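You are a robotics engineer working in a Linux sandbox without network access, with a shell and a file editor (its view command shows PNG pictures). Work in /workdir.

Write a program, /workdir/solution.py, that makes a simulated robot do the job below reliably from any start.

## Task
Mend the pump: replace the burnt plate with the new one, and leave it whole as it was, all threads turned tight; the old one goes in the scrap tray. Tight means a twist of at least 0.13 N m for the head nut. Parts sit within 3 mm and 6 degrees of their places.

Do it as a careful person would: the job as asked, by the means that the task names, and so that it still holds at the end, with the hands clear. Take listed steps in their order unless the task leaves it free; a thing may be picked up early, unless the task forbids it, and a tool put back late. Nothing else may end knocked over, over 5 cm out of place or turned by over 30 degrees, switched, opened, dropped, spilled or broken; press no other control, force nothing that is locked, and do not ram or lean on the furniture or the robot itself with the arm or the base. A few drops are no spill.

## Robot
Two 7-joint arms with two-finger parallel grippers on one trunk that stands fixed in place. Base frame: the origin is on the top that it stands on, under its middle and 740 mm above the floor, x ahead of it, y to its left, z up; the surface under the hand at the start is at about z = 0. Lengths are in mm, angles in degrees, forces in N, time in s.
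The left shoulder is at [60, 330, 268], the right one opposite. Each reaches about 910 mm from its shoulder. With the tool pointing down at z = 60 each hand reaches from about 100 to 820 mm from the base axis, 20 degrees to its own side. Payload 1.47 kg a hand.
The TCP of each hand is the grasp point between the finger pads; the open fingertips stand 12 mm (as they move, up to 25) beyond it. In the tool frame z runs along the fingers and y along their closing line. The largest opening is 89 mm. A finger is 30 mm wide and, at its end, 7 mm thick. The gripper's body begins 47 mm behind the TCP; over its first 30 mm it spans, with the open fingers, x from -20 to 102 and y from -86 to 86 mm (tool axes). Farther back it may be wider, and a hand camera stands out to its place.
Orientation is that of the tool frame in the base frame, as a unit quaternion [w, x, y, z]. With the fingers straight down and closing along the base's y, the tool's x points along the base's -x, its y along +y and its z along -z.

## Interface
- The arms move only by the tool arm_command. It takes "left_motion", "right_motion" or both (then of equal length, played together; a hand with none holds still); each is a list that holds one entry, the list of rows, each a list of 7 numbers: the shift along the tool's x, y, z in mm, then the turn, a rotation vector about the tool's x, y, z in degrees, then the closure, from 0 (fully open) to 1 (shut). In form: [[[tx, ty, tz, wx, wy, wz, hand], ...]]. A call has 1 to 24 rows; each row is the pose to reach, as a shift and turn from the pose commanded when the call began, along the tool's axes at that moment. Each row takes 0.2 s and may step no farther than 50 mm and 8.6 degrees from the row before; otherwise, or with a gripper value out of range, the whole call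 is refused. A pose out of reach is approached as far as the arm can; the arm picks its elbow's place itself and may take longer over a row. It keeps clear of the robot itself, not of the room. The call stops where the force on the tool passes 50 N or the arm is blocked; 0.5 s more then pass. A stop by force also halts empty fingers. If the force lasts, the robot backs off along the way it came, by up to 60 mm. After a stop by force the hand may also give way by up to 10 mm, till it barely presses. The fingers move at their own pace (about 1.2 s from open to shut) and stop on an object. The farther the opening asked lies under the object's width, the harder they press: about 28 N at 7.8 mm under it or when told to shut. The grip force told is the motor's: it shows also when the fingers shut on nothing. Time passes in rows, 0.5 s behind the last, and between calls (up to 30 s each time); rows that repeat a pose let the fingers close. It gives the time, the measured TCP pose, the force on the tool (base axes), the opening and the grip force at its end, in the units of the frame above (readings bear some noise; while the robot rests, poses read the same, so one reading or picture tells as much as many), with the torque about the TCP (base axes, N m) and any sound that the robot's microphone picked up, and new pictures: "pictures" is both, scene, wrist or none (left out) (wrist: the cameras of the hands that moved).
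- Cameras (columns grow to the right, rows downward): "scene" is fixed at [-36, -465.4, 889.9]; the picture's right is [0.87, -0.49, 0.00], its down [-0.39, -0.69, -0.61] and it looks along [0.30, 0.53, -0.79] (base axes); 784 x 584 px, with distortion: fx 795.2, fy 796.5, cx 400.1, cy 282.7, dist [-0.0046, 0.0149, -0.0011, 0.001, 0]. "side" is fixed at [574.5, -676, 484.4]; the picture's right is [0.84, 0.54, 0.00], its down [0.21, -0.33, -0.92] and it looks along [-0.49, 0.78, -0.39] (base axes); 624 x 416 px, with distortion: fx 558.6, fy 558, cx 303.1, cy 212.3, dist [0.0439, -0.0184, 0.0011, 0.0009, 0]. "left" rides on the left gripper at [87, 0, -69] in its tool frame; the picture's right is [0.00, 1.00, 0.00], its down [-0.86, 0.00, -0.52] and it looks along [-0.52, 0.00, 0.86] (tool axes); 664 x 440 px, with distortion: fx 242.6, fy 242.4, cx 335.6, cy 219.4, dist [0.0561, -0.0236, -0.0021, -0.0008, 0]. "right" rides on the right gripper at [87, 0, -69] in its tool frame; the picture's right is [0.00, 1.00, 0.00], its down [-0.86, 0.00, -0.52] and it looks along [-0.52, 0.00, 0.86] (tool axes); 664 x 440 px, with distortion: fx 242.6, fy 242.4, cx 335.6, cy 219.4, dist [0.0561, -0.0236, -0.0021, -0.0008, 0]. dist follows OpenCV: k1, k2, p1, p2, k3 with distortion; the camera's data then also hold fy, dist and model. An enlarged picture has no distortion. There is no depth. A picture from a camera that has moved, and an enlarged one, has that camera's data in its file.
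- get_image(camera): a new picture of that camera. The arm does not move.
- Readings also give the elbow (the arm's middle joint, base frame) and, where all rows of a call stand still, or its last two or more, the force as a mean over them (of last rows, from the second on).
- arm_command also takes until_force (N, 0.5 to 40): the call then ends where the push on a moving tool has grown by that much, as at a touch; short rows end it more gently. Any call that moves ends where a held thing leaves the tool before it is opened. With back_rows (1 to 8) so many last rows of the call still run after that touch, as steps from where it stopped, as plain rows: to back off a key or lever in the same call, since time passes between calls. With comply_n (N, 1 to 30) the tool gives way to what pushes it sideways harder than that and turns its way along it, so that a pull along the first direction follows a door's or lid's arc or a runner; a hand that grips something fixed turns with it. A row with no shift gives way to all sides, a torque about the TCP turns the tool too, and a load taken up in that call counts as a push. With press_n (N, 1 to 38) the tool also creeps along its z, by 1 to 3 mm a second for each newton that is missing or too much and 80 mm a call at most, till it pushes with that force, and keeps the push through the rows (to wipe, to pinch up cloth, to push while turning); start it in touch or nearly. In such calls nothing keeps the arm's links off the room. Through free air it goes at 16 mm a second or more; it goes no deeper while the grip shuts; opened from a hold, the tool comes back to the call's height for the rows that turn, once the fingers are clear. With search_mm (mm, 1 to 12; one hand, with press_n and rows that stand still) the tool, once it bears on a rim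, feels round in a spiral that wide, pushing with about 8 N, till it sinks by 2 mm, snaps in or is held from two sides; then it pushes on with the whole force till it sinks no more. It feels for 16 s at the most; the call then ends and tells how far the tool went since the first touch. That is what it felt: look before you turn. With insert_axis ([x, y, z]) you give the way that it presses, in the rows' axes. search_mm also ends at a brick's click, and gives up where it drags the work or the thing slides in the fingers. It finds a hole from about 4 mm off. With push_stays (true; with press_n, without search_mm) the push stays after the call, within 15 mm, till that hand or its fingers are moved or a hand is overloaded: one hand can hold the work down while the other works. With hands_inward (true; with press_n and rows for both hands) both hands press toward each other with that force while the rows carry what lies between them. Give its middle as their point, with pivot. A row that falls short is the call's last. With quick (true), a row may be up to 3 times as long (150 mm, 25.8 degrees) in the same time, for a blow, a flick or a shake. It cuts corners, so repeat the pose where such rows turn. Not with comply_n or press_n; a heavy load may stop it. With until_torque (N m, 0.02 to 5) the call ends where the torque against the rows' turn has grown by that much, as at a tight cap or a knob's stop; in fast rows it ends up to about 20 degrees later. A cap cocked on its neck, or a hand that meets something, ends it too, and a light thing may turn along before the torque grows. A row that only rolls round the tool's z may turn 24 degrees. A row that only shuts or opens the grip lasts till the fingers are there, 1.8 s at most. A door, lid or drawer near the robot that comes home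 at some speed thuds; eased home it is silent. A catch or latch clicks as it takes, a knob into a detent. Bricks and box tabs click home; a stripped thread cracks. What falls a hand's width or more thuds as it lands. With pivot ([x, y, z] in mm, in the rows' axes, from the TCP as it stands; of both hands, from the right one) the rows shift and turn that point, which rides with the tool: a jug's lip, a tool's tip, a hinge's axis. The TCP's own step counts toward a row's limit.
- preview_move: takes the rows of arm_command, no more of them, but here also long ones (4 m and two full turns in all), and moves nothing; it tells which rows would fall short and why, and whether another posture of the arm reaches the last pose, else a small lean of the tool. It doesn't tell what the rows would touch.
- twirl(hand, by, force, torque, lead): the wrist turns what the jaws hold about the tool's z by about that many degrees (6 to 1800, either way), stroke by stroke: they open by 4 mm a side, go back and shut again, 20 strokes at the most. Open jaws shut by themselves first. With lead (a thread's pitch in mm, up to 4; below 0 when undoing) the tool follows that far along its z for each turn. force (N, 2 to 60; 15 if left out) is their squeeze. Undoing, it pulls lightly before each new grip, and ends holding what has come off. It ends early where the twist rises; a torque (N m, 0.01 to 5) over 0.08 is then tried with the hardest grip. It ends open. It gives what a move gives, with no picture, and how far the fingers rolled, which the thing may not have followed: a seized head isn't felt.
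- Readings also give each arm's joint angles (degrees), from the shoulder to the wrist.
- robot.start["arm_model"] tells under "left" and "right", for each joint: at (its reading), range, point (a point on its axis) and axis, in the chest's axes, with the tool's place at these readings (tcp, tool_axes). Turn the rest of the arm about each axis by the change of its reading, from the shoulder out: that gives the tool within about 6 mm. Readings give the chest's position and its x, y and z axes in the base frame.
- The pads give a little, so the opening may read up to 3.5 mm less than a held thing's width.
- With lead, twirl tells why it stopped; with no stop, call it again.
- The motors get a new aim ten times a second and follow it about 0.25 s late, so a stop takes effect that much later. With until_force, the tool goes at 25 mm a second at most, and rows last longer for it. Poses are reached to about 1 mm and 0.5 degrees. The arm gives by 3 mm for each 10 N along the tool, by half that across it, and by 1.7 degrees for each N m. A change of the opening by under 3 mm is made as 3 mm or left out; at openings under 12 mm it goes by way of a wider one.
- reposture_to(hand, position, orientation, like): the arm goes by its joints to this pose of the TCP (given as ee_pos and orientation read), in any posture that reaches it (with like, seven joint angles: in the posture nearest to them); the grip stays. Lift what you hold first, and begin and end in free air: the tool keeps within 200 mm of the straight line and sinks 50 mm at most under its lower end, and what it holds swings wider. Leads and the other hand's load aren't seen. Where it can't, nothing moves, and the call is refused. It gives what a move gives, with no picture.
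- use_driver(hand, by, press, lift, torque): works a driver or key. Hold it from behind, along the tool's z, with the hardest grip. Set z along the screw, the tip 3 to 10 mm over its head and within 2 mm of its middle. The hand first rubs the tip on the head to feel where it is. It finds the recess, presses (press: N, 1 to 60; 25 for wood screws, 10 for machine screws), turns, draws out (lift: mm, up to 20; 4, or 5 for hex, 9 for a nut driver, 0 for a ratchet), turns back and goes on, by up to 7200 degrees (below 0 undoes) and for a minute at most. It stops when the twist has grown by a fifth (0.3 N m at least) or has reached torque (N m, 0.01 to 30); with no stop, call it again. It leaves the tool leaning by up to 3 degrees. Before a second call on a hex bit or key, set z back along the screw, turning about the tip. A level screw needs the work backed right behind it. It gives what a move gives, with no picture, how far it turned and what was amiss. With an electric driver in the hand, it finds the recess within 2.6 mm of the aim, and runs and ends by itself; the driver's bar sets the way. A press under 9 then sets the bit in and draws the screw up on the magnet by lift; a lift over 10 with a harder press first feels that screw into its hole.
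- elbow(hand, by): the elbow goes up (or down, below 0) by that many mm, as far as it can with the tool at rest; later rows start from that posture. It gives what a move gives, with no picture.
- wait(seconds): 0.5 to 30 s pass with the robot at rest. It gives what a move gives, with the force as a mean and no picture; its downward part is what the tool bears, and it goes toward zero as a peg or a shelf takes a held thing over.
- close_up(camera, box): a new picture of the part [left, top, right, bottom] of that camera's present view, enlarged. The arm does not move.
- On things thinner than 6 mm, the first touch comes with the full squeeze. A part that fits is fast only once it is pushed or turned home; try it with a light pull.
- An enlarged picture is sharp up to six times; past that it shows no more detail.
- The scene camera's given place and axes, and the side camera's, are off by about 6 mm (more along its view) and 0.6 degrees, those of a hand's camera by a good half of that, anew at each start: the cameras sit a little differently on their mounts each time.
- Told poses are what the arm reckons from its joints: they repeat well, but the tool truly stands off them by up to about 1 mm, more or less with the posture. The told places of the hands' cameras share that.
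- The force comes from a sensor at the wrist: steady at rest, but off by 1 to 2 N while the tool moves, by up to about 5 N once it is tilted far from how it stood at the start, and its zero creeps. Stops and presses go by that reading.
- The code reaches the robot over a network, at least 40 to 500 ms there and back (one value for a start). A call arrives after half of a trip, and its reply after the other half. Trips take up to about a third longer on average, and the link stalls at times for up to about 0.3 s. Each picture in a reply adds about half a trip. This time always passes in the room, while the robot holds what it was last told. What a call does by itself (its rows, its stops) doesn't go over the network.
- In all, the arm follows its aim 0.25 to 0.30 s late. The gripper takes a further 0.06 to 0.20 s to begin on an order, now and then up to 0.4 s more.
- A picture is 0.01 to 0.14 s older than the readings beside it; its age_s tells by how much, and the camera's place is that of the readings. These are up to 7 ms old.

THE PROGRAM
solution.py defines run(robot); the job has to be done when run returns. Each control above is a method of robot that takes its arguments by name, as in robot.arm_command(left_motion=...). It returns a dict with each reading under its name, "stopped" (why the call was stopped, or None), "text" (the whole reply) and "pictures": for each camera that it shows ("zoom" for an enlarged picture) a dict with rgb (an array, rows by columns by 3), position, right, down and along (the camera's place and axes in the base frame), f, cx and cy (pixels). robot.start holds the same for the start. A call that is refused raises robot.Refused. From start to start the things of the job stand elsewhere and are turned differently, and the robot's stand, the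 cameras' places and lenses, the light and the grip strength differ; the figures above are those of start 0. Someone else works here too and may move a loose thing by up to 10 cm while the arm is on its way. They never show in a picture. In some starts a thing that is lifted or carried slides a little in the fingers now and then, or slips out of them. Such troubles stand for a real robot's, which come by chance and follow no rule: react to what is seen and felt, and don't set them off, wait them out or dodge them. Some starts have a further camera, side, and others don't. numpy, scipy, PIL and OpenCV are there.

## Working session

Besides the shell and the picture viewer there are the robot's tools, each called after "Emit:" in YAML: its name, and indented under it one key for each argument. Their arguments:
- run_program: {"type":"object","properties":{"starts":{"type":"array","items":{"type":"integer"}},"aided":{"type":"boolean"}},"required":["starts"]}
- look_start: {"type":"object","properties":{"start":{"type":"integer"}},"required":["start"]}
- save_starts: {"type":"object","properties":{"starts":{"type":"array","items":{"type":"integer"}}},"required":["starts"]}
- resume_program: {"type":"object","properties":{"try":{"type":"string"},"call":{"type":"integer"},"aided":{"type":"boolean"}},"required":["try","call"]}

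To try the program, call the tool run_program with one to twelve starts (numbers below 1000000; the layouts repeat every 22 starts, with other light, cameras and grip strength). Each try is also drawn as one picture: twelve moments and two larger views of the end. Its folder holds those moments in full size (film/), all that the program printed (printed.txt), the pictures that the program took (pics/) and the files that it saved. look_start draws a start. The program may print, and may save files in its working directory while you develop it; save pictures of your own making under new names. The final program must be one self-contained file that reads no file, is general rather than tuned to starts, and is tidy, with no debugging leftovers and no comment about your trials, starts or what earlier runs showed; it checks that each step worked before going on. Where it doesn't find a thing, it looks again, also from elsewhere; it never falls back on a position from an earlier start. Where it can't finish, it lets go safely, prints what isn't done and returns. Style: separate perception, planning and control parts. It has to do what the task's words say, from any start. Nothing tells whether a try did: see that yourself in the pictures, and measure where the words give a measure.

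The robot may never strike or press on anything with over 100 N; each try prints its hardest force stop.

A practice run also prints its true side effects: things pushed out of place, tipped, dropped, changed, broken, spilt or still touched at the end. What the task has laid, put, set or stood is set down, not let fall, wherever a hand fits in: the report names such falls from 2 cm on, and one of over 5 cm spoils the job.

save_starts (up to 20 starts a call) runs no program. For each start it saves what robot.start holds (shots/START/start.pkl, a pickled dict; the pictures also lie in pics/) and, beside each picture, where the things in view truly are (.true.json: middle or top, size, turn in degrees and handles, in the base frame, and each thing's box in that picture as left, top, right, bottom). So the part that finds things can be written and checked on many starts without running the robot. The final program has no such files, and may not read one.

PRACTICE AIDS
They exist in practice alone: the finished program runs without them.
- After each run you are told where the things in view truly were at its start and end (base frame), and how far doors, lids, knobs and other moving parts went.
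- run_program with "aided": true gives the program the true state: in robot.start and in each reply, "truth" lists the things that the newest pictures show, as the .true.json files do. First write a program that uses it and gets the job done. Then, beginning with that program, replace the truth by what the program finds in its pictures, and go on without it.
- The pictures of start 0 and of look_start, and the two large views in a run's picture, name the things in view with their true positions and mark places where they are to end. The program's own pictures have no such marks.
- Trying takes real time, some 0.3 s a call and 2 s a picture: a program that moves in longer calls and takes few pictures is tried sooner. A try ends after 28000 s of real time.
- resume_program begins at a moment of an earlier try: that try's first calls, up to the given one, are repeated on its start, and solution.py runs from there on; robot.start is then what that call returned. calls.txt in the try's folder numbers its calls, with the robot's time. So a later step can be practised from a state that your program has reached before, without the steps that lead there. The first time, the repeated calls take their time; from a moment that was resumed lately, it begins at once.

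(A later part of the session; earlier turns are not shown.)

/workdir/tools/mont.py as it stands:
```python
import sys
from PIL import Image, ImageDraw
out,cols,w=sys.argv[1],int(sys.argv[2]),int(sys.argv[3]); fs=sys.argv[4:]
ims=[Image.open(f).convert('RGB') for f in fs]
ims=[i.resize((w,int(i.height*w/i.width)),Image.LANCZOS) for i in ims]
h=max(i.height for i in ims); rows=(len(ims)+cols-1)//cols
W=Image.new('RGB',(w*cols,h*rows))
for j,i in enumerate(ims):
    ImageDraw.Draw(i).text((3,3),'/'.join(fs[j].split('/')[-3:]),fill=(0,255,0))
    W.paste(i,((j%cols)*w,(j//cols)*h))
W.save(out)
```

```bash
cd /workdir; cat src/4_control.py; python3 dev/v.py 025_start36 s | head -40
```

```text
# ======================================================================================================
# Control
# ======================================================================================================

MOST_ROWS = 24
SIDEWAYS_GIVE = 0.15  # of the arm, in mm for each N
SQUEEZE = 9.0         # how far under a part's width the jaws are told to close


class Setback(Exception):
    """A step did not work out; it may be tried again."""


class Hand:
    """One arm with its gripper and camera."""

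    def __init__(self, robot, side):
        self.robot, self.side = robot, side
        self.readings = robot.start
        self.opening = FULL_OPENING       # as last asked
        self.load = None                  # the part between the jaws
        self.grip = None                  # the tool's pose in that part's frame
        self.stuck_at = None              # a pose that the arm has just failed to reach
        self.mounting = np.zeros(6)
        self.calibrated = False
        self.lens = View(robot.start['pictures'][side], self.pose, self.opening, self.mounting)

    def read(self, name):
        return self.readings[f'{self.side}_{name}']

    @property
    def pose(self):
        pose = frame(self.read('ee_pos'))
        pose[:3, :3] = Rotation.from_quat(np.roll(self.read('orientation'), -1)).as_matrix()
        return pose

    @property
    def twist(self):
        """Like twist_of, but counted the way round in which the wrist is wound."""
        wound = OUTWARD[self.side] * self.read('joint angles')[6]
        return wound + wrap(twist_of(self.side, self.pose) - wound)

    @property
    def load_pose(self):
        return self.pose @ np.linalg.inv(self.grip)

    @property
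    def body(self):
        """Points that fill the hand and the underside of its load, in the tool frame."""
        if self.load is None:
            return gripper_points(self.opening)
        return np.vstack([gripper_points(self.load.shape.width),
                          transform(np.linalg.inv(self.grip), self.load.shape.underside)])

    def holds(self, shape):
        return -4.0 < self.read('width') - shape.width < 4.0

    def motion(self, steps):
        """The argument for steps; a step's seventh number, where it has one, is a new opening."""
        rows = []
        for step in steps:
            self.opening = step[6] if len(step) > 6 else self.opening
            rows.append([float(value) for value in (*step[:6], 1.0 - self.opening / FULL_OPENING)])
        return {f'{self.side}_motion': [rows]}

    def play(self, steps, **options):
        """Runs steps from the present pose; returns whether they were stopped."""
        self.readings = self.robot.arm_command(**self.motion(steps), **options)
        return bool(self.readings['stopped'])

    def set_opening(self, opening):
        self.play([[0, 0, 0, 0, 0, 0, opening]])

    def follow(self, poses, stride=30.0, **options):
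        """Moves through poses in rows of at most stride mm; returns whether it was stopped."""
        poses = list(poses)
        while poses:
            start = last = self.pose
            steps = []
            while poses and len(steps) < MOST_ROWS:
                step = step_between(last, poses[0])
                count = math.ceil(max(np.linalg.norm(step[:3]) / stride, np.linalg.norm(step[3:]) / 8.0))
                last = poses.pop(0) if count <= 1 else last @ step_pose(step / count)
                steps.append(step_between(start, last))
            if self.play(steps, **options):
                return True
            miss = step_between(self.pose, last)
            if np.linalg.norm(miss[:3]) > 7.0 or np.linalg.norm(miss[3:]) > 4.0:
                self.stuck_at = last
                raise Setback('the arm fell short of a pose')
        return False

    def travel(self, route):
        """Follows a route through free air, and keeps the elbow up."""
        for first in range(0, len(route), 20):
            if self.follow(route[first:first + 20]):
                raise Setback('the arm was stopped on its way')
            self.raise_elbow()

    def raise_elbow(self):
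        self.readings = self.robot.elbow(hand=self.side, by=300)

    def check_reach(self, poses):
        steps = [step_between(self.pose, pose) for pose in poses]
        for before, step in zip(steps, steps[1:]):
            other_way = step[3:] * (1.0 - 360.0 / max(np.linalg.norm(step[3:]), 1e-6))
            step[3:] = min((step[3:], other_way), key=lambda turn: math.dist(turn, before[3:]))
        reply = self.robot.preview_move(**self.motion(steps))
        if 'fall short' in reply['text']:
            self.stuck_at = poses[-1]
            raise Setback('the arm cannot reach there')

    def line_up(self, goal):
        """Moves level to straight over a goal, provided that the arm can go on down to it."""
        above = raised(goal, self.pose[2, 3] - goal[2, 3])
        self.check_reach([above, goal])
        self.follow([above])

    def rise_to(self, pose):
        """Moves straight up to the height of a pose."""
        self.follow([raised(self.pose, pose[2, 3] - self.pose[2, 3])])

    def ease_to(self, goal, force=8.0):
        """Moves with care; returns whether it got there without a touch."""
        return not self.follow([goal], 10.0, until_force=force)

    def creep_to(self, goal, force=4.0):
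        """Like ease_to, but so slowly that a touch is a gentle one."""
        return not self.follow([goal], 1.5, until_force=force)

    def turn(self, grip, angle, rate=24.0, lead=0.0, opening=None, **options):
        """Turns about the upright axis of the part that a grip is on, clockwise from above.

        It sinks by lead for each whole turn; an opening is set first. Returns whether the turn was stopped.
        """
        rate = rate if np.allclose(grip[:3, 2], (0.0, 0.0, -1.0)) else min(rate, 8.0)
        angles = np.linspace(0.0, angle, max(1, math.ceil(abs(angle) / rate)) + 1)[1:]
        steps = [step_between(grip, frame((0.0, 0.0, -lead * turned / 360), -turned) @ grip) for turned in angles]
        goal = self.twist - angle
        stopped = self.play([[0, 0, 0, 0, 0, 0, opening]] * bool(opening) + steps, **options)
        if not stopped and abs(self.twist - goal) > 5.0:
            self.stuck_at = self.pose
        return stopped

    def is_held_down(self, slack_force):
        """Pulls lightly on what the jaws hold. If it resists, the pull is taken off; if not, it stays lifted."""
        start = self.pose
        side_load = np.subtract(self.read('force'), slack_force) @ start[:3, :2]
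        self.play([[*(SIDEWAYS_GIVE * side_load), -1.5, 0, 0, 0]] * 2)
        resists = self.read('force')[2] < slack_force[2] - 1.5 or not self.creep_to(raised(start, 7.0))
        if resists:
            self.play([[0, 0, 1.5, 0, 0, 0]])
        return resists

    def view(self, picture):
        load = self.load and transform(self.load_pose, self.load.shape.outline)
        return View(picture, self.pose, self.read('width'), self.mounting, load)

    def look(self):
        return self.view(self.robot.get_image(camera=self.side)['pictures'][self.side])

    def close_up(self, points):
        """An enlarged view of the place where the points are."""
        box = self.lens.box_round(transform(self.lens.tool @ np.linalg.inv(self.pose), points))
        return self.view(self.robot.close_up(camera=self.side, box=box)['pictures']['zoom'])
98 >> find_again first nut
137 >> find_again first nut
160 >> find_again first nut
183 >> find_again first nut
206 >> find_again first nut
263 >> find_again second nut
320 >> find_again third nut
414 >> find_again fourth nut
452 .9] hd 4.1 F [-9.6,-0.9,3.2] Tz -0.14 w 20.4 ez 543 ['STOP 5: the force on the tool passed its limit at 109 N (the readings are from after the stop)']
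452 !! SETBACK in tip_over the arm was stopped on its way
454 6.0] hd 5.5 F [-4.6,-0.2,1.5] Tz -0.02 w 20.4 ez 546 ['STOP 4: the force on the tool passed its limit at 81 N (the readings are from after the stop)']
454 !! SETBACK in tip_over the arm was stopped on its way
456 3.5] hd 5.5 F [-2.9,-0.4,0.3] Tz -0.08 w 20.4 ez 547 ['STOP 4: the force on the tool passed its limit at 62 N (the readings are from after the stop)']
456 !! SETBACK in tip_over the arm was stopped on its way
458 9] hd 4.2 F [-1.7,-1.5,-1.2] Tz -0.08 w 20.4 ez 550 ['STOP 4: the force on the tool passed its limit at 117 N (the readings are from after the stop)']
458 !! SETBACK in tip_over the arm was stopped on its way
460 1.2 F [-1.7,0.8,0.0] Tz 0.07 w 20.4 ez 519 ['the right wrist leant on something,up to 29 N','STOP 7: the arm was blocked (hand on something outside)']
460 !! SETBACK in tip_over the arm was stopped on its way
462 ight wrist leant on something,up to 49 N','hardest press of base,trunk or arm so far: 48 N','STOP 3: the arm was blocked (hand on something outside)']
462 !! SETBACK in tip_over the arm was stopped on its way
464 ight wrist leant on something,up to 43 N','hardest press of base,trunk or arm so far: 48 N','STOP 3: the arm was blocked (hand on something outside)']
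464 !! SETBACK in tip_over the arm was stopped on its way
466 ight wrist leant on something,up to 50 N','hardest press of base,trunk or arm so far: 50 N','STOP 3: the arm was blocked (hand on something outside)']
466 !! SETBACK in tip_over the arm was stopped on its way
468 ight wrist leant on something,up to 52 N','hardest press of base,trunk or arm so far: 52 N','STOP 3: the arm was blocked (hand on something outside)']
468 !! SETBACK in tip_over the arm was stopped on its way
470 ight wrist leant on something,up to 50 N','hardest press of base,trunk or arm so far: 52 N','STOP 3: the arm was blocked (hand on something outside)']
470 !! SETBACK in tip_over the arm was stopped on its way
472 ight wrist leant on something,up to 50 N','hardest press of base,trunk or arm so far: 52 N','STOP 3: the arm was blocked (hand on something outside)']
472 !! SETBACK in tip_over the arm was stopped on its way
474 ight wrist leant on something,up to 44 N','hardest press of base,trunk or arm so far: 52 N','STOP 3: the arm was blocked (hand on something outside)']
474 !! SETBACK in tip_over the arm was stopped on its way
476 ight wrist leant on something,up to 53 N','hardest press of base,trunk or arm so far: 52 N','STOP 3: the arm was blocked (hand on something outside)']
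476 !! SETBACK in tip_over the arm was stopped on its way
478 ight wrist leant on something,up to 46 N','hardest press of base,trunk or arm so far: 52 N','STOP 3: the arm was blocked (hand on something outside)']
478 !! SETBACK in tip_over the arm was stopped on its way
480 ight wrist leant on something,up to 53 N','hardest press of base,trunk or arm so far: 53 N','STOP 3: the arm was blocked (hand on something outside)']
480 !! SETBACK in tip_over the arm was stopped on its way
482 ight wrist leant on something,up to 53 N','hardest press of base,trunk or arm so far: 53 N','STOP 3: the arm was blocked (hand on something outside)']
482 !! SETBACK in tip_over the arm was stopped on its way
```

```bash
cd /workdir; python3 dev/v.py 025_start36 412 460 260 -J; ls runs/025_start36 runs/025_start36/film
```

```text
412 arm r t882 3 [29.8 45.6 -6.2 0 20 0 0.9] p [201.6,-173.8,222.2] hd 106.2 F [-1.0,0.8,-0.6] Tz -0.01 w 17.2 J [52,-62,-9,163,-1,75,-59] ez 450 
413 arm r t883 3 [32.9 49.9 4.7 0 0 0 0.6] p [240.4,-127.8,221.6] hd 106.2 F [-1.1,0.5,0.2] Tz -0.02 w 39.6 J [54,-45,-10,156,0,65,-59] ez 511 ['heard: thud']
414 wai r t885 0 {'seconds': 1.5} p [240.6,-128.2,221.6] hd 106.2 F [-0.8,0.2,0.4] Tz -0.02 w 39.6 J [54,-46,-10,156,0,65,-59] ez 510 
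DROPPED 
>> find_again fourth nut
415 arm r t890 11 [23.9 0.1 -106.1 -3.8 -7.2 56.2 0.] p [238.2,-119.7,330.1] hd 49.9 F [-1.4,0.5,0.2] Tz 0.0 w 88.8 J [38,-41,8,134,5,86,-6] ez 524 
 # 418 match exp [174.13 -68.64 0 66.41 0.] 0.77 UPTURNED_NUT [176.22 -69.06 0 66.41 0.] TRUE [180.0,-86.0,18.0] -126.0 101
<< grasp 27.0 ('right',array([10.98,6.34,33.37,30 ,160.]))
>> drag fourth nut
<< drag inf
<< grasp 27.0 ('right',array([10.98,6.34,33.37,30 ,160.]))
420 arm r t899 13 [7. -88.9 210.7 -8.1 -19.1 -46. 0.6] p [173.4,-56.2,120.0] hd 96.5 F [-1.8,1.0,1.0] Tz 0.07 w 30.8 J [50,-10,22,144,-5,63,-22] ez 565 
 # 422 match exp [176.22 -69.06 0 66.41 0.] 0.57 UPTURNED_NUT [175.22 -69.62 0 66.41 0.] TRUE [180.0,-86.0,18.0] -126.0 101
424 arm r t902 1 [-0.7 0.3 0.3 -0.3 0.1 0.1 0.6] p [173.7,-57.0,119.9] hd 96.3 F [-2.1,0.0,0.5] Tz 0.11 w 30.8 J [50,-10,22,145,-5,63,-22] ez 565 
425 arm r t907 9 [29.4 -0.2 81.4 0.2 -0.1 -0.1 0.6] {uf: 8.0} p [173.9,-56.6,33.5] hd 96.3 F [-1.6,0.2,0.4] Tz 0.07 w 30.8 J [49,4,23,148,-13,47,-13] ez 557 
426 arm r t908 1 [0 0 0 0 0 0 0.9] p [173.8,-56.6,33.6] hd 96.3 F [-1.4,0.2,0.5] Tz 0.07 w 20.8 J [49,4,23,148,-13,47,-13] ez 557 
427 arm r t912 9 [-29.2 0.3 -80.6 0 0 0 0.9] {uf: 18.0} p [174.5,-56.6,119.7] hd 96.5 F [-1.6,0.2,-0.1] Tz 0.08 w 20.8 J [50,-10,23,145,-5,63,-22] ez 565 
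>> set_down fourth nut
430 arm r t918 10 [26.1 142.5 22.8 -8.3 -0.1 -22. 0.9] p [313.9,-23.2,88.4] hd 120.2 F [-1.8,0.6,0.2] Tz 0.07 w 20.8 J [42,7,17,134,-25,52,-44] ez 553 
433 arm r t920 1 [-0.9 -0.1 0.3 0.1 -0.2 0.2 0.9] p [314.4,-24.5,88.4] hd 119.6 F [-1.9,0.4,-0.1] Tz 0.07 w 20.8 J [42,7,17,134,-25,53,-43] ez 553 
434 arm r t923 5 [17.2 -0.3 44.9 0 0.4 -0.4 0.9] {uf: 8.0} p [314.3,-24.5,40.6] hd 120.2 F [-1.7,0.2,0.4] Tz 0.08 w 20.8 J [42,14,16,135,-30,46,-39] ez 541 
435 arm r t925 10 [5.2 -0.1 13.3 0.1 -0.2 0.2 0.9] {uf: 4.0} p [314.2,-23.9,33.8] hd 120.1 F [-1.5,0.1,0.9] Tz 0.05 w 20.8 J [42,15,16,135,-31,45,-38] ez 539 ["STOP 8: touch's line,as far along as the tool got"]
436 arm r t927 1 [0 0 0 0 0 0 0.6] p [314.2,-23.9,33.8] hd 120.1 F [-1.3,0.6,0.8] Tz 0.04 w 31.6 J [42,15,16,135,-31,45,-38] ez 539 
437 arm r t928 2 [-19. 0 -51.2 0.1 -0.7 0.5 0.6] p [314.8,-24.5,88.4] hd 119.7 F [-1.4,0.6,0.4] Tz 0.05 w 31.6 J [41,7,17,134,-25,53,-43] ez 553 
 # 438 match exp [320.41 -35.18 0 90 0.] 0.52 UPTURNED_NUT [320.47 -34.57 0 90 0.] TRUE [320.0,-34.0,8.0] 169.0 180
<< grasp 3.2 ('right',array([-3.68,0 ,33.87,0 ,150.]))
<< grasp 3.2 ('right',array([-3.68,0 ,33.87,0 ,150.]))
440 arm r t933 10 [-14. -1.9 4.7 -2.6 49.1 30.6 0.6] p [320.6,-37.8,89.2] hd 89.9 F [-0.6,1.6,-0.3] Tz -0.04 w 31.6 J [39,-6,6,155,68,23,-106] ez 565 
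 # 442 match exp [320.47 -34.57 0 90 0.] 0.5 UPTURNED_NUT [320.82 -34.57 0 90 0.] TRUE [320.0,-34.0,8.0] 169.0 180
444 arm r t936 1 [-0.6 0.3 -0.3 0.2 0.3 0 0.6] p [320.5,-37.6,89.1] hd 90.0 F [-0.6,1.8,-0.2] Tz -0.04 w 31.6 J [39,-6,6,155,67,23,-106] ez 565 
445 arm r t939 6 [-27.9 0.2 47.7 0.2 0.3 0 0.6] {uf: 8.0} p [320.7,-38.8,33.7] hd 89.8 F [-0.4,1.5,-0.4] Tz -0.02 w 31.6 J [39,6,7,151,88,20,-128] ez 554 
446 arm r t941 1 [0 0 0 0 0 0 0.9] p [320.7,-38.9,33.7] hd 90.3 F [-0.5,1.2,-0.4] Tz -0.04 w 20.4 J [39,6,7,151,87,20,-128] ez 554 
447 arm r t944 6 [27.7 -0.1 -47.7 0 0 0 0.9] {uf: 18.0} p [320.7,-39.1,88.6] hd 90.3 F [-0.5,1.8,-0.2] Tz -0.03 w 20.4 J [38,-6,6,155,68,24,-107] ez 565 
>> tip_over fourth nut
450 arm r t950 22 [-155.3 153.9 -326. -5.9 -43.4 80.2 0.9] p [475.1,-337.6,292.0] hd 12.0 F [-1.8,1.4,-0.4] Tz 0.11 w 20.4 J [-10,6,12,97,-5,98,-10] ez 554 
452 arm r t953 10 [107.3 72.5 175.3 4.9 -8.3 10.8 0.9] p [507.9,-381.7,276.9] hd 4.1 F [-9.6,-0.9,3.2] Tz -0.14 w 20.4 J [-13,12,10,92,-6,96,-7] ez 543 ['STOP 5: the force on the tool passed its limit at 109 N (the readings are from after the stop)']
!! SETBACK in tip_over the arm was stopped on its way
!! SETBACK in carry the arm was stopped on its way
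>> tip_over fourth nut
454 arm r t955 10 [79.3 15.3 171.5 3.1 -9.6 3.6 0.9] p [509.0,-382.5,276.0] hd 5.5 F [-4.6,-0.2,1.5] Tz -0.02 w 20.4 J [-13,11,10,94,-6,94,-8] ez 546 ['STOP 4: the force on the tool passed its limit at 81 N (the readings are from after the stop)']
!! SETBACK in tip_over the arm was stopped on its way
!! SETBACK in carry the arm was stopped on its way
>> tip_over fourth nut
456 arm r t957 10 [73.7 16. 172.8 3.2 -10.9 5. 0.9] p [509.9,-384.6,273.5] hd 5.5 F [-2.9,-0.4,0.3] Tz -0.08 w 20.4 J [-13,10,9,95,-6,92,-9] ez 547 ['STOP 4: the force on the tool passed its limit at 62 N (the readings are from after the stop)']
!! SETBACK in tip_over the arm was stopped on its way
!! SETBACK in carry the arm was stopped on its way
>> tip_over fourth nut
458 arm r t959 10 [69.1 13.4 171.9 3.3 -11.9 4.9 0.9] p [512.2,-390.6,262.9] hd 4.2 F [-1.7,-1.5,-1.2] Tz -0.08 w 20.4 J [-14,9,9,99,-5,88,-8] ez 550 ['STOP 4: the force on the tool passed its limit at 117 N (the readings are from after the stop)']
!! SETBACK in tip_over the arm was stopped on its way
!! SETBACK in carry the arm was stopped on its way
>> tip_over fourth nut
460 arm r t962 8 [56.5 6.2 165.2 3. -14.7 3.7 0.9] p [516.7,-397.0,164.1] hd 1.2 F [-1.7,0.8,0.0] Tz 0.07 w 20.4 J [-13,22,8,97,-6,86,-5] ez 519 ['the right wrist leant on something,up to 29 N','STOP 7: the arm was blocked (hand on something outside)']
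!! SETBACK in tip_over the arm was stopped on its way
!! SETBACK in carry the arm was stopped on its way
>> tip_over fourth nut
runs/025_start36:
calls.txt
film
film.png
log.txt
pics
printed.txt
solution.py
v104_match.pkl
v104_match.png
v108_match.pkl
v108_match.png
v116_match.pkl
v116_match.png
v120_match.pkl
v120_match.png
v141_match.pkl
v141_match.png
v145_match.pkl
v145_match.png
v164_match.pkl
v164_match.png
v168_match.pkl
v168_match.png
v187_match.pkl
v187_match.png
v191_match.pkl
v191_match.png
v210_match.pkl
v210_match.png
v267_match.pkl
v267_match.png
v324_match.pkl
v324_match.png
v327_rest.pkl
v327_rest.png
v418_match.pkl
v418_match.png
v422_match.pkl
v422_match.png
v438_match.pkl
v438_match.png
v442_match.pkl
v442_match.png

runs/025_start36/film:
00_0s.png
01_41s.png
02_103s.png
03_152s.png
04_212s.png
05_302s.png
06_449s.png
07_582s.png
08_678s.png
09_797s.png
10_933s.png
11_1024s.png
```

```bash
cd /workdir; cat src/1_models.py
```

```text
"""Mends the pump: takes it apart, swaps the burnt valve plate for the new one and builds it up again.

Lengths are in mm, angles in degrees, forces in N. A pose is a 4 x 4 matrix in the base frame. A part's own
frame lies in the middle of its underside, with x along its length and z up.
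"""
import math
from dataclasses import dataclass, replace
from functools import cached_property, lru_cache
from itertools import product
from typing import Callable

import cv2
import numpy as np
from scipy.optimize import least_squares
from scipy.spatial.transform import Rotation


# ======================================================================================================
# Geometry
# ======================================================================================================

def frame(position=(0.0, 0.0, 0.0), yaw=0.0, pitch=0.0):
    """The pose at a position that is turned by yaw about z and then by pitch about its own y."""
    cy, sy = math.cos(math.radians(yaw)), math.sin(math.radians(yaw))
    cp, sp = math.cos(math.radians(pitch)), math.sin(math.radians(pitch))
    return np.array([[cy * cp, -sy, cy * sp, position[0]],
                     [sy * cp, cy, sy * sp, position[1]],
                     [-sp, 0.0, cp, position[2]],
                     [0.0, 0.0, 0.0, 1.0]])


def step_pose(step):
    """The pose for six numbers: a shift and a rotation vector."""
    pose = np.eye(4)
    pose[:3, :3] = Rotation.from_rotvec(step[3:], degrees=True).as_matrix()
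    pose[:3, 3] = step[:3]
    return pose


def step_between(start, goal):
    """The shift and rotation vector, in the axes of start, that lead to goal."""
    change = np.linalg.solve(start, goal)
    return np.r_[change[:3, 3], Rotation.from_matrix(change[:3, :3]).as_rotvec(degrees=True)]


def transform(pose, points):
    return np.asarray(points, float) @ pose[:3, :3].T + pose[:3, 3]


def raised(pose, height):
    return frame((0.0, 0.0, height)) @ pose


def yaw_of(pose):
    return math.degrees(math.atan2(pose[1, 0], pose[0, 0]))


def upright(pose):
    return frame(pose[:3, 3], yaw_of(pose))


def distance(pose, other):
    """How far two poses lie apart, seen from above."""
    return float(np.linalg.norm(pose[:2, 3] - other[:2, 3]))


def wrap(angle, period=360.0):
    return (angle + period / 2) % period - period / 2


def lattice(x, y, z, spacing):
    """Points that fill a box, given by its three ranges."""
    axes = [np.linspace(a, b, math.ceil(abs(b - a) / spacing) + 1) for a, b in (x, y, z)]
    return np.stack(np.meshgrid(*axes), -1).reshape(-1, 3)


# ======================================================================================================
# What the things and the robot look like
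# ======================================================================================================

STUDS = np.array([(47.0, 33.0), (-47.0, -33.0), (47.0, -33.0), (-47.0, 33.0)])    # in crosswise order
STUD_TOP = 136.5
THREAD_PITCH = 1.5
PLATE_SEAT, HEAD_SEAT, SHROUD_SEAT, NUT_SEAT = 80.0, 90.0, 122.0, 125.0
TRAY_FLOOR = 4.0
TRAY_INSIDE = np.array([82.0, 64.5])      # half its length and half its width

# An edge point is a row (x, y, z, normal x, normal y, side); the side says from where it can be seen.
ANY_SIDE, FAR_SIDE, NEAR_SIDE = 0, -1, 1


def arc(centre, radius, z, side=ANY_SIDE, span=(0.0, 360.0)):
    count = round(math.radians(span[1] - span[0]) * radius)
    angles = np.radians(np.linspace(*span, count, endpoint=False))
    normals = np.c_[np.cos(angles), np.sin(angles)]
    return np.c_[centre + radius * normals, np.full(count, z), normals, np.full(count, side)]


def circle(radius, z):
    return arc((0.0, 0.0), radius, z)[:, :3]


def line(start, end, z, side=ANY_SIDE):
    """A straight edge whose normal points to its right."""
    along = np.subtract(end, start, dtype=float)
    length = np.linalg.norm(along)
    points = start + np.outer(np.linspace(0.08, 0.92, math.ceil(length / 2)), along)
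    return np.c_[points, np.tile([z, along[1] / length, -along[0] / length, side], (len(points), 1))]


def rectangle(x, y, z):
    corners = [(x[0], y[0]), (x[1], y[0]), (x[1], y[1]), (x[0], y[1])]
    return np.vstack([line(a, b, z) for a, b in zip(corners, corners[1:] + corners[:1])])


def fourfold(rows):
    """Edge points or plain points together with their mirror images about x and y."""
    signs = [np.array([sx, sy, 1, sx, sy, 1])[:rows.shape[1]] for sx, sy in product((1, -1), (1, -1))]
    return np.vstack([rows * sign for sign in signs])


def flange_sides(z, side):
    return fourfold(np.vstack([line((59, 0), (59, 28), z, side), line((32, 26), (0, 26), z, side)]))


def flange_edges(thickness):
    """The edges of a flat part with four bored lugs."""
    edges = [fourfold(arc(STUDS[0], 5.75, thickness))]
    for z, side in ((thickness, FAR_SIDE), (0.0, NEAR_SIDE)):
        edges += [flange_sides(z, side), fourfold(arc(STUDS[0], 12.5, z, side, (-5.0, 190.0)))]
    return np.vstack(edges)


def slot_edges(z):
    return np.vstack([rectangle((x - 1.6, x + 1.6), (-11, 11), z) for x in (-12, -4, 4, 12)])


def nut_edges(centre, z, bore):
    return np.vstack([arc(centre, bore, z), arc(centre, 8.22, z)])


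def area(x, y, z):
    return fourfold(lattice(x, y, (z, z), 3.0))


def flange_blocks(height):
    return [((0, 59), (0, 26), height), ((35, 59), (21, 45), height)]


@dataclass(eq=False)
class Shape:
    """A kind of thing: how to know it in a picture, the room that it takes and how it is gripped."""
    edges: np.ndarray
    patches: dict                 # colour name -> level points that have this colour
    blocks: list                  # (x range, y range, height) in one quarter; the others mirror it
    period: float = 180.0         # the turn from one way to grip it to the next
    width: float = 0.0            # between the faces that are gripped
    tip_height: float = 0.0       # of the fingertips over its underside
    play: float = 0.0             # how far the grip may lie off its middle

    @property
    def height(self):
        return max(block[2] for block in self.blocks)

    @property
    def radius(self):
        return max(math.hypot(x[1], y[1]) for x, y, _ in self.blocks)

    @property
    def opening(self):
        """To which the jaws are set to come round it or to leave it."""
        return self.width + min(20.0, 0.65 * self.width)

    @cached_property
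    def underside(self):
        return np.vstack([fourfold(lattice(x, y, (0, 0), 7.0)) for x, y, _ in self.blocks])

    @cached_property
    def outline(self):
        """Points on its underside and on its top."""
        return np.vstack([fourfold(lattice(x, y, (0, z), 200.0)) for x, y, z in self.blocks] + [self.underside])


NUT = Shape(
    edges=nut_edges((0, 0), 15.0, 5.75),
    patches={'bore': circle(3.0, 15.0)},
    blocks=[((0, 10), (0, 10), 15.0)], period=30.0, width=17.0, tip_height=4.4, play=10.0)
UPTURNED_NUT = replace(NUT, width=19.0)
LYING_NUT = replace(NUT, blocks=[((0, 8), (0, 10), 19.0)], width=17.5, tip_height=1.8)     # its flange to +x
TUMBLED_NUTS = (UPTURNED_NUT, LYING_NUT)
NUT_SHAPES = (NUT, *TUMBLED_NUTS)
SHROUD = Shape(
    edges=np.vstack([flange_edges(3.0), slot_edges(22.0)]),
    patches={'red': area((38, 56), (0, 22), 3.0)},
    blocks=flange_blocks(3.0) + [((0, 20), (0, 17), 22.0)], width=34.0, tip_height=6.0, play=4.0)
HEAD = Shape(
    edges=np.vstack([fourfold(arc(STUDS[0], radius, 32.0)) for radius in (5.75, 12.0)]
                    + [rectangle((x - 1.5, x + 1.5), (-25, 25), 32.0) for x in range(-28, 29, 8)]),
    patches={'grey': fourfold(arc(STUDS[0], 9.0, 32.0)[:, :3])},
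    blocks=flange_blocks(32.0) + [((59, 65), (0, 9), 18.0)], width=52.0, tip_height=6.4, play=8.0)
NEW_PLATE = Shape(
    edges=np.vstack([flange_edges(10.0), fourfold(rectangle((9, 42), (6.5, 15.5), 10.0))]),
    patches={'blue': area((18, 39), (9, 13), 10.0), 'grey': area((0, 54), (0, 3), 10.0)},
    blocks=flange_blocks(10.0), width=52.0, tip_height=1.8, play=12.0)
BURNT_PLATE = Shape(
    edges=np.vstack([flange_edges(10.0), fourfold(rectangle((9, 24), (6.5, 15.5), 10.0))]),
    patches={'dark': area((0, 54), (0, 22), 10.0)},
    blocks=flange_blocks(10.0), width=52.0, tip_height=1.8, play=12.0)
TRAY = Shape(
    edges=rectangle((-85, 85), (-67.5, 67.5), 22.0),
    patches={'orange': np.vstack([area((66, 80), (0, 62), 22.0), area((0, 66), (50, 62), 22.0)])},
    blocks=[((0, 85), (64, 68), 22.0), ((81, 85), (0, 68), 22.0), ((0, 85), (0, 68), TRAY_FLOOR)])
PUMP = Shape(
    edges=np.vstack([nut_edges(stud, 140.0, 5.3) for stud in STUDS]
                    + [slot_edges(144.0), flange_sides(125.0, FAR_SIDE)]),
    patches={'red': area((38, 56), (0, 18), 125.0)},
    blocks=[((0, 83), (0, 52), 8.0), ((66, 78), (36, 48), 14.0), ((0, 78), (0, 32), 66.0),
            ((42, 52), (28, 38), STUD_TOP)] + flange_blocks(PLATE_SEAT))

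NUT_FLANGE = np.vstack([circle(10.5, 0.0), circle(10.5, 1.6)])
NUT_HEXAGON = np.vstack([transform(frame(yaw=yaw), [(9.8, 0.0, 1.6), (9.8, 0.0, 14.2), (8.6, 0.0, 15.0)])
                         for yaw in range(30, 360, 60)])
# The ways in which a nut can rest: the shape that it then has, that shape's turn, and the nut's pose in it.
NUT_ATTITUDES = ([(NUT, 0, frame(yaw=roll)) for roll in range(0, 60, 15)]
                 + [(UPTURNED_NUT, 0, frame((0.0, 0.0, 15.0), roll, 180.0)) for roll in range(0, 60, 15)]
                 + [(LYING_NUT, yaw, frame((7.0, 0.0, 10.5), 0.0, -tilt) @ frame(yaw=roll))
                    for yaw in range(0, 360, 10) for tilt, roll in ((98.0, 0.0), (91.0, 15.0))])


@dataclass(eq=False)
class Thing:
    name: str
    shape: Shape
    pose: np.ndarray              # where it was last known to rest
    seat: np.ndarray = None       # where it belongs on the pump
    fitted: bool = False          # whether it sits there now
    lost: bool = False            # whether it has left that place and has not been seen since


BASES = {'left': np.array([60.0, 330.0]), 'right': np.array([60.0, -330.0])}
OUTWARD = {'left': 1.0, 'right': -1.0}        # along y
SHOULDER_HEIGHT = 268.0
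WRIST_LENGTH, WRIST_OFFSET = 247.0, 76.0      # from the TCP back to the wrist, and from there aside
MAST = [((0.0, 0.0), 62.0, 140.0), ((-25.0, 0.0), 30.0, 600.0)]      # upright cylinders: centre, radius, top
FULL_OPENING = 89.0
FINGER_HALF_WIDTH = 15.0
POINTING_DOWN = np.diag([1.0, -1.0, -1.0, 1.0])


def fingertip_reach(opening):
    """How far the fingertips stand beyond the TCP."""
    return float(np.interp(opening, (5, 20, 40, 55, 70, 89), (24.9, 25.4, 24.3, 22.1, 18.9, 12.4)))


@lru_cache
def gripper_points(opening):
    """Points that fill the hand, in the tool frame."""
    half, tip = opening / 2, fingertip_reach(opening)
    boxes = [((-15, 15), (half, half + 8), (tip, tip - 20)),
             ((-15, 15), (half, half + 14), (tip - 25, tip - 40)),
             ((-15, 15), (half + 10, half + 24), (-22, -38)),
             ((-18, 18), (half + 20, half + 42), (-47, -77)),
             ((-22, 32), (0, 50), (-45, -45)),
             ((-57, -30), (0, 18), (-79, -118)),
             ((75, 112), (0, 15), (-60, -100))]
    side = np.vstack([lattice(*box, 8.0) for box in boxes])
    wrist = [circle(radius, z)[::8] for radius, z in ((42, -110), (42, -160), (55, -215))]
    return np.vstack([side, side * [1, -1, 1]] + wrist)
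```

```bash
cd /workdir; python3 tools/mont.py view/m.png 2 700 runs/025_start36/film/10_933s.png runs/025_start36/film/11_1024s.png; cat src/2_perception.py
```

```text
# ======================================================================================================
# Perception
# ======================================================================================================

LIKENESS = 0.12       # the least score of a search that counts as a find
NUT_LIKENESS = 0.3    # the same for a nut's sketch
AGREEMENT = 0.5       # the share of a thing's edges that must be seen where its pose puts them


def colour_mask(rgb, colour):
    hue, saturation, value = cv2.split(cv2.cvtColor(np.float32(rgb) / 255, cv2.COLOR_RGB2HSV))
    hue = wrap(hue)
    if colour == 'red':
        return (hue > -25) & (hue < 12) & (saturation > 0.35)
    if colour == 'orange':
        return (hue > 5) & (hue < 27) & (saturation > 0.5)
    if colour == 'bore':
        return ((hue > 0) & (hue < 60) & (saturation > 0.5)) | (value < 0.2)
    if colour == 'brass':
        return (hue > 22) & (hue < 66) & (saturation > 0.2)
    if colour == 'blue':
        return (hue > -165) & (hue < -110) & (saturation > 0.2)
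    if colour == 'grey':
        return (saturation < 0.3) & (value > 0.3)
    return value < 0.42


class View:
    """A picture from a hand's camera, with the camera's pose and the state of that hand."""

    def __init__(self, picture, tool, opening, mounting, load=None):
        self.rgb = np.float32(picture['rgb'])
        self.tool, self.opening = tool, opening
        self.mounting = mounting      # the camera's offset from its told pose; shared by all its views
        self.focal = np.array([picture['f'], picture.get('fy', picture['f'])])
        self.centre = np.array([picture['cx'], picture['cy']])
        self.size = np.array(self.rgb.shape[1::-1])
        self.distortion = np.array(picture.get('dist', np.zeros(5)))
        self.told = frame(picture['position'])
        axes = np.column_stack([picture['right'], picture['down'], picture['along']])
        self.told[:3, :3] = Rotation.from_matrix(axes).as_matrix()
        self.covered = None if load is None else self.silhouette(load)

    def camera(self, change=0.0):
        return self.told @ step_pose(self.mounting + change)

    def project(self, points, change=0.0):
        """The pixels of points; those outside the lens's field get pixels far outside the picture."""
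        local = transform(np.linalg.inv(self.camera(change)), points)
        depth = np.maximum(local[..., 2], 1e-3)
        x, y = local[..., 0] / depth, local[..., 1] / depth
        field_limit = 1.15 * np.sum((np.maximum(self.centre, self.size - self.centre) / self.focal) ** 2)
        r2 = np.minimum(x * x + y * y, field_limit)
        k1, k2, p1, p2, k3 = self.distortion
        gain = 1 + r2 * (k1 + r2 * (k2 + r2 * k3))
        bent = np.stack([x * gain + 2 * p1 * x * y + p2 * (r2 + 2 * x * x),
                         y * gain + p1 * (r2 + 2 * y * y) + 2 * p2 * x * y], -1)
        return np.clip(bent * self.focal + self.centre, -1e4, 1e4)

    def point_at(self, pixel, height):
        """Where the line of sight through a pixel of an enlarged picture reaches a height."""
        camera = self.camera()
        sight = camera[:3, :3] @ np.r_[(pixel - self.centre) / self.focal, 1.0]
        return camera[:3, 3] + sight * (height - camera[2, 3]) / sight[2]

    def shows(self, points):
        """Which points lie inside the picture and are hidden neither by a finger nor by the load."""
        pixels = self.project(points)
        inside = np.all((pixels > 2) & (pixels < self.size - 3), -1)
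        to_tool = np.linalg.inv(self.tool)
        eye = transform(to_tool, self.camera()[:3, 3])
        ray = transform(to_tool, points) - eye
        edge = FINGER_HALF_WIDTH + 2
        past_jaw = (self.opening / 2 - 0.5 - eye[1] * np.sign(ray[..., 1])) / (np.abs(ray[..., 1]) + 1e-6)
        share = np.maximum(past_jaw, (eye[0] - edge) / np.maximum(-ray[..., 0], 1e-6))
        entry = eye + share[..., None] * ray
        hidden = (share < 1) & (entry[..., 0] > -edge) & (entry[..., 2] < fingertip_reach(self.opening) + 2)
        if self.covered is not None:
            column, row = np.clip(pixels, 0, self.size - 1).astype(int).T
            hidden |= self.covered[row, column].T > 0
        return inside & ~hidden

    def silhouette(self, points):
        """A mask of the pixels within the outline of points."""
        hull = cv2.convexHull(np.int32(np.rint(self.project(points))))
        return cv2.fillConvexPoly(np.zeros(self.rgb.shape[:2], np.uint8), hull, 1)

    def box_round(self, points):
        """The part of the picture that holds the points, as left, top, right, bottom."""
        pixels = self.project(points)
        first = np.clip(pixels.min(0), 0, self.size - 40)
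        return [int(value) for value in (*first, *np.clip(pixels.max(0), first + 40, self.size))]

    def pixel_size(self, point):
        """About how many mm a pixel spans at a point."""
        return max(transform(np.linalg.inv(self.camera()), point)[2], 50.0) / self.focal[0]

    def sample(self, image, points):
        pixels = np.float32(self.project(points))
        return cv2.remap(image, pixels[..., 0], pixels[..., 1], cv2.INTER_LINEAR,
                         borderMode=cv2.BORDER_REPLICATE)

    def smoothed(self, point, blur):
        """The picture, blurred by so many mm at a point."""
        return cv2.GaussianBlur(self.rgb, (0, 0), max(0.5, blur / self.pixel_size(point)))


def contrast_scale(rgb):
    """Brightness on a scale where like steps mean like contrast, in dark parts as in light ones."""
    return np.log(rgb + 20.0)


def edge_directions(rgb):
    """Per pixel the direction of the edge there as a doubled angle; its length nears 1 at a clear edge."""
    gx, gy = (cv2.Sobel(contrast_scale(rgb), -1, *order, scale=1 / 8) for order in ((1, 0), (0, 1)))
    xx, yy, xy = (gx * gx).sum(2), (gy * gy).sum(2), (gx * gy).sum(2)
    return np.dstack([xx - yy, 2 * xy]) / (xx + yy + 0.07 ** 2)[..., None]


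def search(views, shape, around, reach, yaws, cell):
    """Slides a shape's edges and colours over the views, in the plane of the pose `around`.

    It tries shifts up to reach (x, y) and the given turns, and returns the best pose with its score from 0 to 1.
    """
    border = math.ceil((np.linalg.norm(shape.edges[:, :2], axis=1).max() + 2) / cell)
    steps = np.ceil(np.divide(reach, cell)).astype(int)
    xs, ys = (np.arange(-n - border, n + border + 1) * cell for n in steps)
    plane = np.dstack([*np.meshgrid(xs, ys), np.zeros((len(ys), len(xs)))])
    images = [view.smoothed(around[:3, 3], 0.4 * cell) for view in views]

    def top_view(z, feature):
        points = transform(around, plane + [0, 0, z])
        seen = [view.shows(points)[..., None] for view in views]
        maps = [feature(view.sample(image, points)) for view, image in zip(views, images)]
        return np.float32(sum(m * s for m, s in zip(maps, seen)) / np.maximum(sum(seen), 1))

    def correlate(image, points, weights):
        kernel = np.zeros((2 * border + 1, 2 * border + 1, weights.shape[1]), np.float32)
        column, row = (np.rint(points[:, :2] / cell).astype(int) + border).T
        np.add.at(kernel, (row, column), weights)
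        return cv2.matchTemplate(image, kernel, cv2.TM_CCORR)

    edges = shape.edges[shape.edges[:, 5] != NEAR_SIDE]
    layers = {z: top_view(z, edge_directions) for z in np.unique(edges[:, 2])}
    colours = {name: top_view(points[0, 2], lambda rgb, name=name: colour_mask(rgb, name)[..., None])
               for name, points in shape.patches.items()}
    shifts = plane[border:-border, border:-border]
    best_pose, best_score = around, 0.0
    for yaw in yaws:
        turn = frame(yaw=yaw)
        score = np.zeros(shifts.shape[:2], np.float32)
        for z, image in layers.items():
            rows = edges[edges[:, 2] == z]
            angle = 2 * (np.arctan2(rows[:, 4], rows[:, 3]) + math.radians(yaw))
            score += correlate(image, transform(turn, rows[:, :3]), np.c_[np.cos(angle), np.sin(angle)])
        score /= len(edges)
        for name, image in colours.items():
            points = shape.patches[name]
            share = correlate(image, transform(turn, points), np.ones((len(points), 1))) / len(points)
            score *= np.clip(share / 0.7, 0.02, 1.0)
        peak = np.unravel_index(score.argmax(), score.shape)
        if score[peak] > best_score:
            best_pose, best_score = around @ frame(shifts[peak], yaw), float(score[peak])
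    return best_pose, best_score


def measure_edges(view, shape, pose, window):
    """Looks for a shape's edges up to `window` mm to either side of where a pose puts them.

    Returns the edge points in view, the pixels found for them, the vectors that turn a pixel error into
    mm across the edge, and whether each edge is a clear one.
    """
    points = transform(pose, shape.edges[:, :3])
    normals = shape.edges[:, 3:5] @ pose[:3, :2].T
    sight = view.camera()[:3, 3] - points
    facing = np.sum(normals * sight, 1) / np.linalg.norm(sight, axis=1)
    side = shape.edges[:, 5]
    keep = view.shows(points) & ((side == ANY_SIDE) | (side * facing > np.where(side == FAR_SIDE, 0.0, 0.1)))
    if not keep.any():
        return np.zeros((0, 3)), np.zeros((0, 2)), np.zeros((0, 2)), np.zeros(0, bool)
    points, normals = points[keep], normals[keep]
    tangents = np.cross(pose[:3, 2], normals)
    offsets = np.linspace(-1.0, 1.0, 41) * window
    probes = points[:, None] + offsets[:, None] * normals[:, None]
    image = contrast_scale(view.smoothed(points.mean(0), 0.15))
    profiles = sum(view.sample(image, probes + along * tangents[:, None]) for along in (-0.4, 0.0, 0.4)) / 3
    slope = np.linalg.norm(np.gradient(profiles, offsets, axis=1), axis=2)
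    peak = (slope * np.exp(-0.7 * (offsets / window) ** 2)).argmax(1)
    rows = np.arange(len(points))
    blur = max(0.3, view.pixel_size(points.mean(0)))
    clear = (slope[rows, peak] * blur > 0.025) & (np.abs(offsets[peak]) < 0.9 * window)
    pixels = view.project(points)
    across = (view.project(points + 0.1 * tangents) - pixels)[:, ::-1] * [1, -1]
    across /= np.sum(across * (view.project(points + normals) - pixels), 1)[:, None]
    return shape.edges[keep, :3], view.project(probes[rows, peak]), across, clear


def refine(view, shape, start, slack, prior=None):
    """Fits a shape's pose to its edges in a view; returns the pose and the share of edges that agree.

    slack says how far each of the pose's six freedoms is expected to differ from prior.
    """
    prior = start if prior is None else prior
    state, stiffness = step_between(prior, start), np.array(slack, float) ** -2

    def errors(step):
        return np.sum((view.project(transform(prior @ step_pose(step), points)) - pixels) * across, 1)

    for window in (2.0, 1.5, 1.0, 0.7, 1.5):
        points, pixels, across, clear = measure_edges(view, shape, prior @ step_pose(state), window)
        if clear.sum() < 20:
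            return start, 0.0
        for _ in range(3):
            error = errors(state)
            jacobian = np.column_stack([(errors(state + 0.01 * unit) - error) / 0.01 for unit in np.eye(6)])
            weight = clear / (1 + (error / (0.15 * window)) ** 2) * 1500 / len(error)
            normal = jacobian.T @ (weight[:, None] * jacobian) + np.diag(stiffness)
            state -= np.linalg.solve(normal, jacobian.T @ (weight * error) + stiffness * state)
    return prior @ step_pose(state), float(np.mean(clear & (np.abs(errors(state)) < 0.4)))


def turns(shape, span, step):
    """The turns to try, within span to either side; a round top needs none."""
    return [0.0] if shape is NUT else np.arange(-span, span + 0.1, step)


def find_resting(view, shape, expected, depth_doubt, least_score=0.0):
    """Finds a thing that stands upright near the expected pose, in a close view.

    depth_doubt says how much higher or lower it may seem to be. Returns the pose, or None.
    """
    lifts = np.arange(-(depth_doubt // 3), depth_doubt // 3 + 1) * 3.0
    cell = 0.5 if shape is NUT else 1.0
    start, score = max((search([view], shape, raised(expected, lift), (20, 20), turns(shape, 8, 2), cell)
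                        for lift in lifts), key=lambda result: result[1])
    pose, agreement = refine(view, shape, start, (5, 5, 1.5, 0.5, 0.5, 0.01 if shape is NUT else 3))
    return pose if agreement > AGREEMENT and score >= least_score else None


def settle(view, shape, pose, height):
    """Slides a pose along the line of sight till it stands upright at a known height."""
    top = transform(pose, [0.0, 0.0, shape.edges[:, 2].mean()])
    sight = top - view.camera()[:3, 3]
    position = top + sight * (height + shape.edges[:, 2].mean() - top[2]) / sight[2]
    return frame((*position[:2], height), yaw_of(pose))


def find_held(view, shape, expected):
    """Finds a part that sits between the jaws about at the expected pose. Returns the pose, or None."""
    grip = frame((0.0, 0.0, shape.tip_height + 4))
    cell = 0.5 if shape is NUT else 0.8
    guesses = [expected @ grip @ frame((0, 0, lift), pitch=pitch) @ np.linalg.inv(grip)
               for lift in np.arange(2.5, shape.tip_height - shape.height, -2.5)
               for pitch in ((0,) if shape is NUT else (0, -4, 4, -8, 8))]
    found = sorted((search([view], shape, guess, (14, 3), [0.0], cell) for guess in guesses),
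                   key=lambda result: -result[1])
    slack = (8, 1, 4, 0.5, 3, 0.01) if shape is NUT else (8, 2, 6, 1, 5, 1)
    pose, agreement = max((refine(view, shape, start, slack, expected) for start, _ in found[:3]),
                          key=lambda result: result[1])
    return pose if agreement > AGREEMENT else None


def tints(view):
    """Per pixel how much redder than green and how much greener than blue it is, and how bright."""
    red, green, blue = cv2.split(np.log(cv2.GaussianBlur(view.rgb, (0, 0), 1.0) + 5))
    return red - green, green - blue, green


def brass_specks(view, known):
    """The pixels of the nut-sized specks of brass, except those at the known points; the clearest first."""
    redness, yellowness, _ = tints(view)
    extra_red, extra_yellow = redness - np.median(redness), yellowness - np.median(yellowness)
    brass = np.clip(extra_yellow - 2 * extra_red, 0.0, 0.6) * (redness > -0.05) * (extra_yellow > 0)
    size = 6.5 / view.pixel_size(view.point_at(view.size / 2, 0.0))
    specks = cv2.GaussianBlur(brass, (0, 0), size) - cv2.GaussianBlur(brass, (0, 0), 3 * size)
    peaks = np.argwhere((specks == cv2.dilate(specks, round_kernel(2.5 * size))) & (specks > 0.02))
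    pixels = peaks[np.argsort(-specks[tuple(peaks.T)]), ::-1]
    return [pixel for pixel in pixels
            if all(math.dist(pixel, view.project(point)) * view.pixel_size(point) > 13.0 for point in known)]


def sketch_nut(view, pose):
    """A picture of a nut at a pose, with a shade of its own for each part of it."""
    eye_height = transform(np.linalg.inv(pose), view.camera()[:3, 3])[2]
    if eye_height < 0.0:
        layers = [NUT_HEXAGON, NUT_FLANGE, circle(10.5, 0.0), circle(5.75, 0.0)]
    else:
        layers = [NUT_FLANGE, NUT_HEXAGON] + [circle(8.22, 15.0), circle(5.75, 15.0)] * int(eye_height > 15.0)
    sketch = np.zeros_like(view.rgb)
    for rank, points in enumerate(layers):
        sketch[view.silhouette(transform(pose, points)) > 0] = 40.0 * 2 ** rank - 20.0
    return sketch


def match_nut(view, expected):
    """Finds a nut that rests in any attitude near the expected pose. Returns the score, its shape and its pose."""
    middle = transform(expected, (0.0, 0.0, 9.0))
    scale, reach = view.pixel_size(middle) / 0.35, 35

    def edges(rgb):
        small = cv2.resize(rgb, None, fx=scale, fy=scale, interpolation=cv2.INTER_AREA)
        return edge_directions(cv2.GaussianBlur(small, (0, 0), 0.8))

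    seen = cv2.copyMakeBorder(edges(view.rgb), reach, reach, reach, reach, cv2.BORDER_CONSTANT)
    brass, matches = np.float32(colour_mask(view.rgb, 'brass')), []
    for shape, yaw, attitude in NUT_ATTITUDES:
        pose = expected @ frame(yaw=yaw)
        sketch = edges(sketch_nut(view, pose @ attitude))
        _, overlap, _, peak = cv2.minMaxLoc(cv2.matchTemplate(seen, sketch, cv2.TM_CCORR))
        pose = frame(view.point_at(view.project(middle) + np.subtract(peak, reach) / scale, middle[2]) - middle) @ pose
        wall = transform(pose @ attitude, [circle(7.2, 1.0), circle(7.2, 14.0)])
        share = np.mean(view.sample(brass, wall) * view.shows(wall))
        matches.append((overlap / (np.sum(sketch ** 2) + 1.0) * np.clip((share - 0.55) / 0.3, 0.0, 1.0), shape, pose))
    return max(matches, key=lambda match: match[0])


def calibrate(views, sightings):
    """Corrects a camera's mounting so that its sightings of the pump, from several sides, agree.

    Returns the pump's pose.
    """
    corners = np.c_[STUDS, np.full(len(STUDS), NUT_SEAT + NUT.height)]
    pixels = [view.project(transform(pose, corners)) for view, pose in zip(views, sightings)]
    sizes = [view.pixel_size(transform(pose, corners).mean(0)) for view, pose in zip(views, sightings)]

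    def errors(state):
        points = transform(frame((*state[:2], 0.0), state[2]), corners)
        misfit = [(view.project(points, state[3:]) - seen).ravel() * size / 0.3
                  for view, seen, size in zip(views, pixels, sizes)]
        return np.concatenate(misfit + [state[3:6] / 5.0, state[6:] / 0.5])

    state = least_squares(errors, np.r_[sightings[0][:2, 3], yaw_of(sightings[0]), np.zeros(6)]).x
    views[0].mounting += state[3:]
    return frame((*state[:2], 0.0), state[2])


def calibrate_depth(view, sighting, height):
    """Corrects a camera's mounting along its view, by a thing that rests at a known height."""
    view.mounting[2] += (height - sighting[2, 3]) / view.camera()[2, 2]


MAP_CELL = 5.0
MAP_X, MAP_Y = np.arange(-150.0, 651.0, MAP_CELL), np.arange(-900.0, 901.0, MAP_CELL)
MAP_POINTS = np.dstack([*np.meshgrid(MAP_X, MAP_Y, indexing='ij'), np.zeros((len(MAP_X), len(MAP_Y)))])
LOWEST_CLUTTER, TALLEST_CLUTTER = 60.0, 280.0


def map_cells(points):
    """The indices into a map for points."""
    cells = np.rint((points[..., :2] - [MAP_X[0], MAP_Y[0]]) / MAP_CELL).astype(int)
    return np.clip(cells[..., 0], 0, len(MAP_X) - 1), np.clip(cells[..., 1], 0, len(MAP_Y) - 1)


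def map_disc(centre, radius):
    return np.linalg.norm(MAP_POINTS[..., :2] - centre, axis=2) <= radius


def round_kernel(radius):
    return cv2.getStructuringElement(cv2.MORPH_ELLIPSE, (2 * round(radius) + 1,) * 2)


def bare_top_masks(views):
    """For each view of one camera, the pixels that have the colour of the top between the arms."""
    colours = [np.dstack([redness - 0.3 * yellowness, yellowness, brightness])
               for redness, yellowness, brightness in map(tints, views)]
    points = lattice((120, 400), (-330, 330), (0, 0), 15.0)[None]
    usual = np.median(np.vstack([view.sample(colour, points)[view.shows(points)]
                                 for view, colour in zip(views, colours)]), 0)
    return [np.uint8(np.all((colour - usual > [-0.09, -0.17, -0.9]) & (colour - usual < [0.09, 0.3, 0.75]), 2))
            for colour in colours]


def thing_heights(things, margin, points=MAP_POINTS):
    """How high the things, taken wider by a margin, stand at the points."""
    heights = np.zeros(points.shape[:-1], np.float32)
    for thing in things:
        local = np.abs(transform(np.linalg.inv(upright(thing.pose)), points))
        for x, y, height in thing.shape.blocks:
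            inside = np.all([(local[..., axis] <= high + margin) & (local[..., axis] >= (low and low - margin))
                             for axis, (low, high) in enumerate((x, y))], 0)
            heights[inside] = np.maximum(heights[inside], thing.pose[2, 3] + height)
    return heights


def clutter_heights(views_by_camera, things):
    """A map of how high all that is not one of the things may stand. Lines of sight to the top carve it."""
    heights = np.full(MAP_POINTS.shape[:2], TALLEST_CLUTTER, np.float32)
    for views in views_by_camera:
        for view, mask in zip(views, bare_top_masks(views)):
            for thing in things:
                mask |= cv2.dilate(view.silhouette(transform(thing.pose, thing.shape.outline)), round_kernel(7))
            mask = cv2.morphologyEx(mask, cv2.MORPH_OPEN, round_kernel(7))
            for level in np.arange(0.0, TALLEST_CLUTTER, 20.0):
                points = MAP_POINTS + [0.0, 0.0, level]
                heights[view.shows(points) & (view.sample(mask, points) > 0) & (heights > level)] = level
    for centre in [MAST[0][0], *BASES.values()]:
        heights[map_disc(centre, 100.0)] = 0.0
    heights = cv2.morphologyEx(heights, cv2.MORPH_OPEN, round_kernel(1))
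    heights = cv2.morphologyEx(heights, cv2.MORPH_CLOSE, round_kernel(4))
    return np.where(heights > 0, np.maximum(heights, LOWEST_CLUTTER), heights)
```

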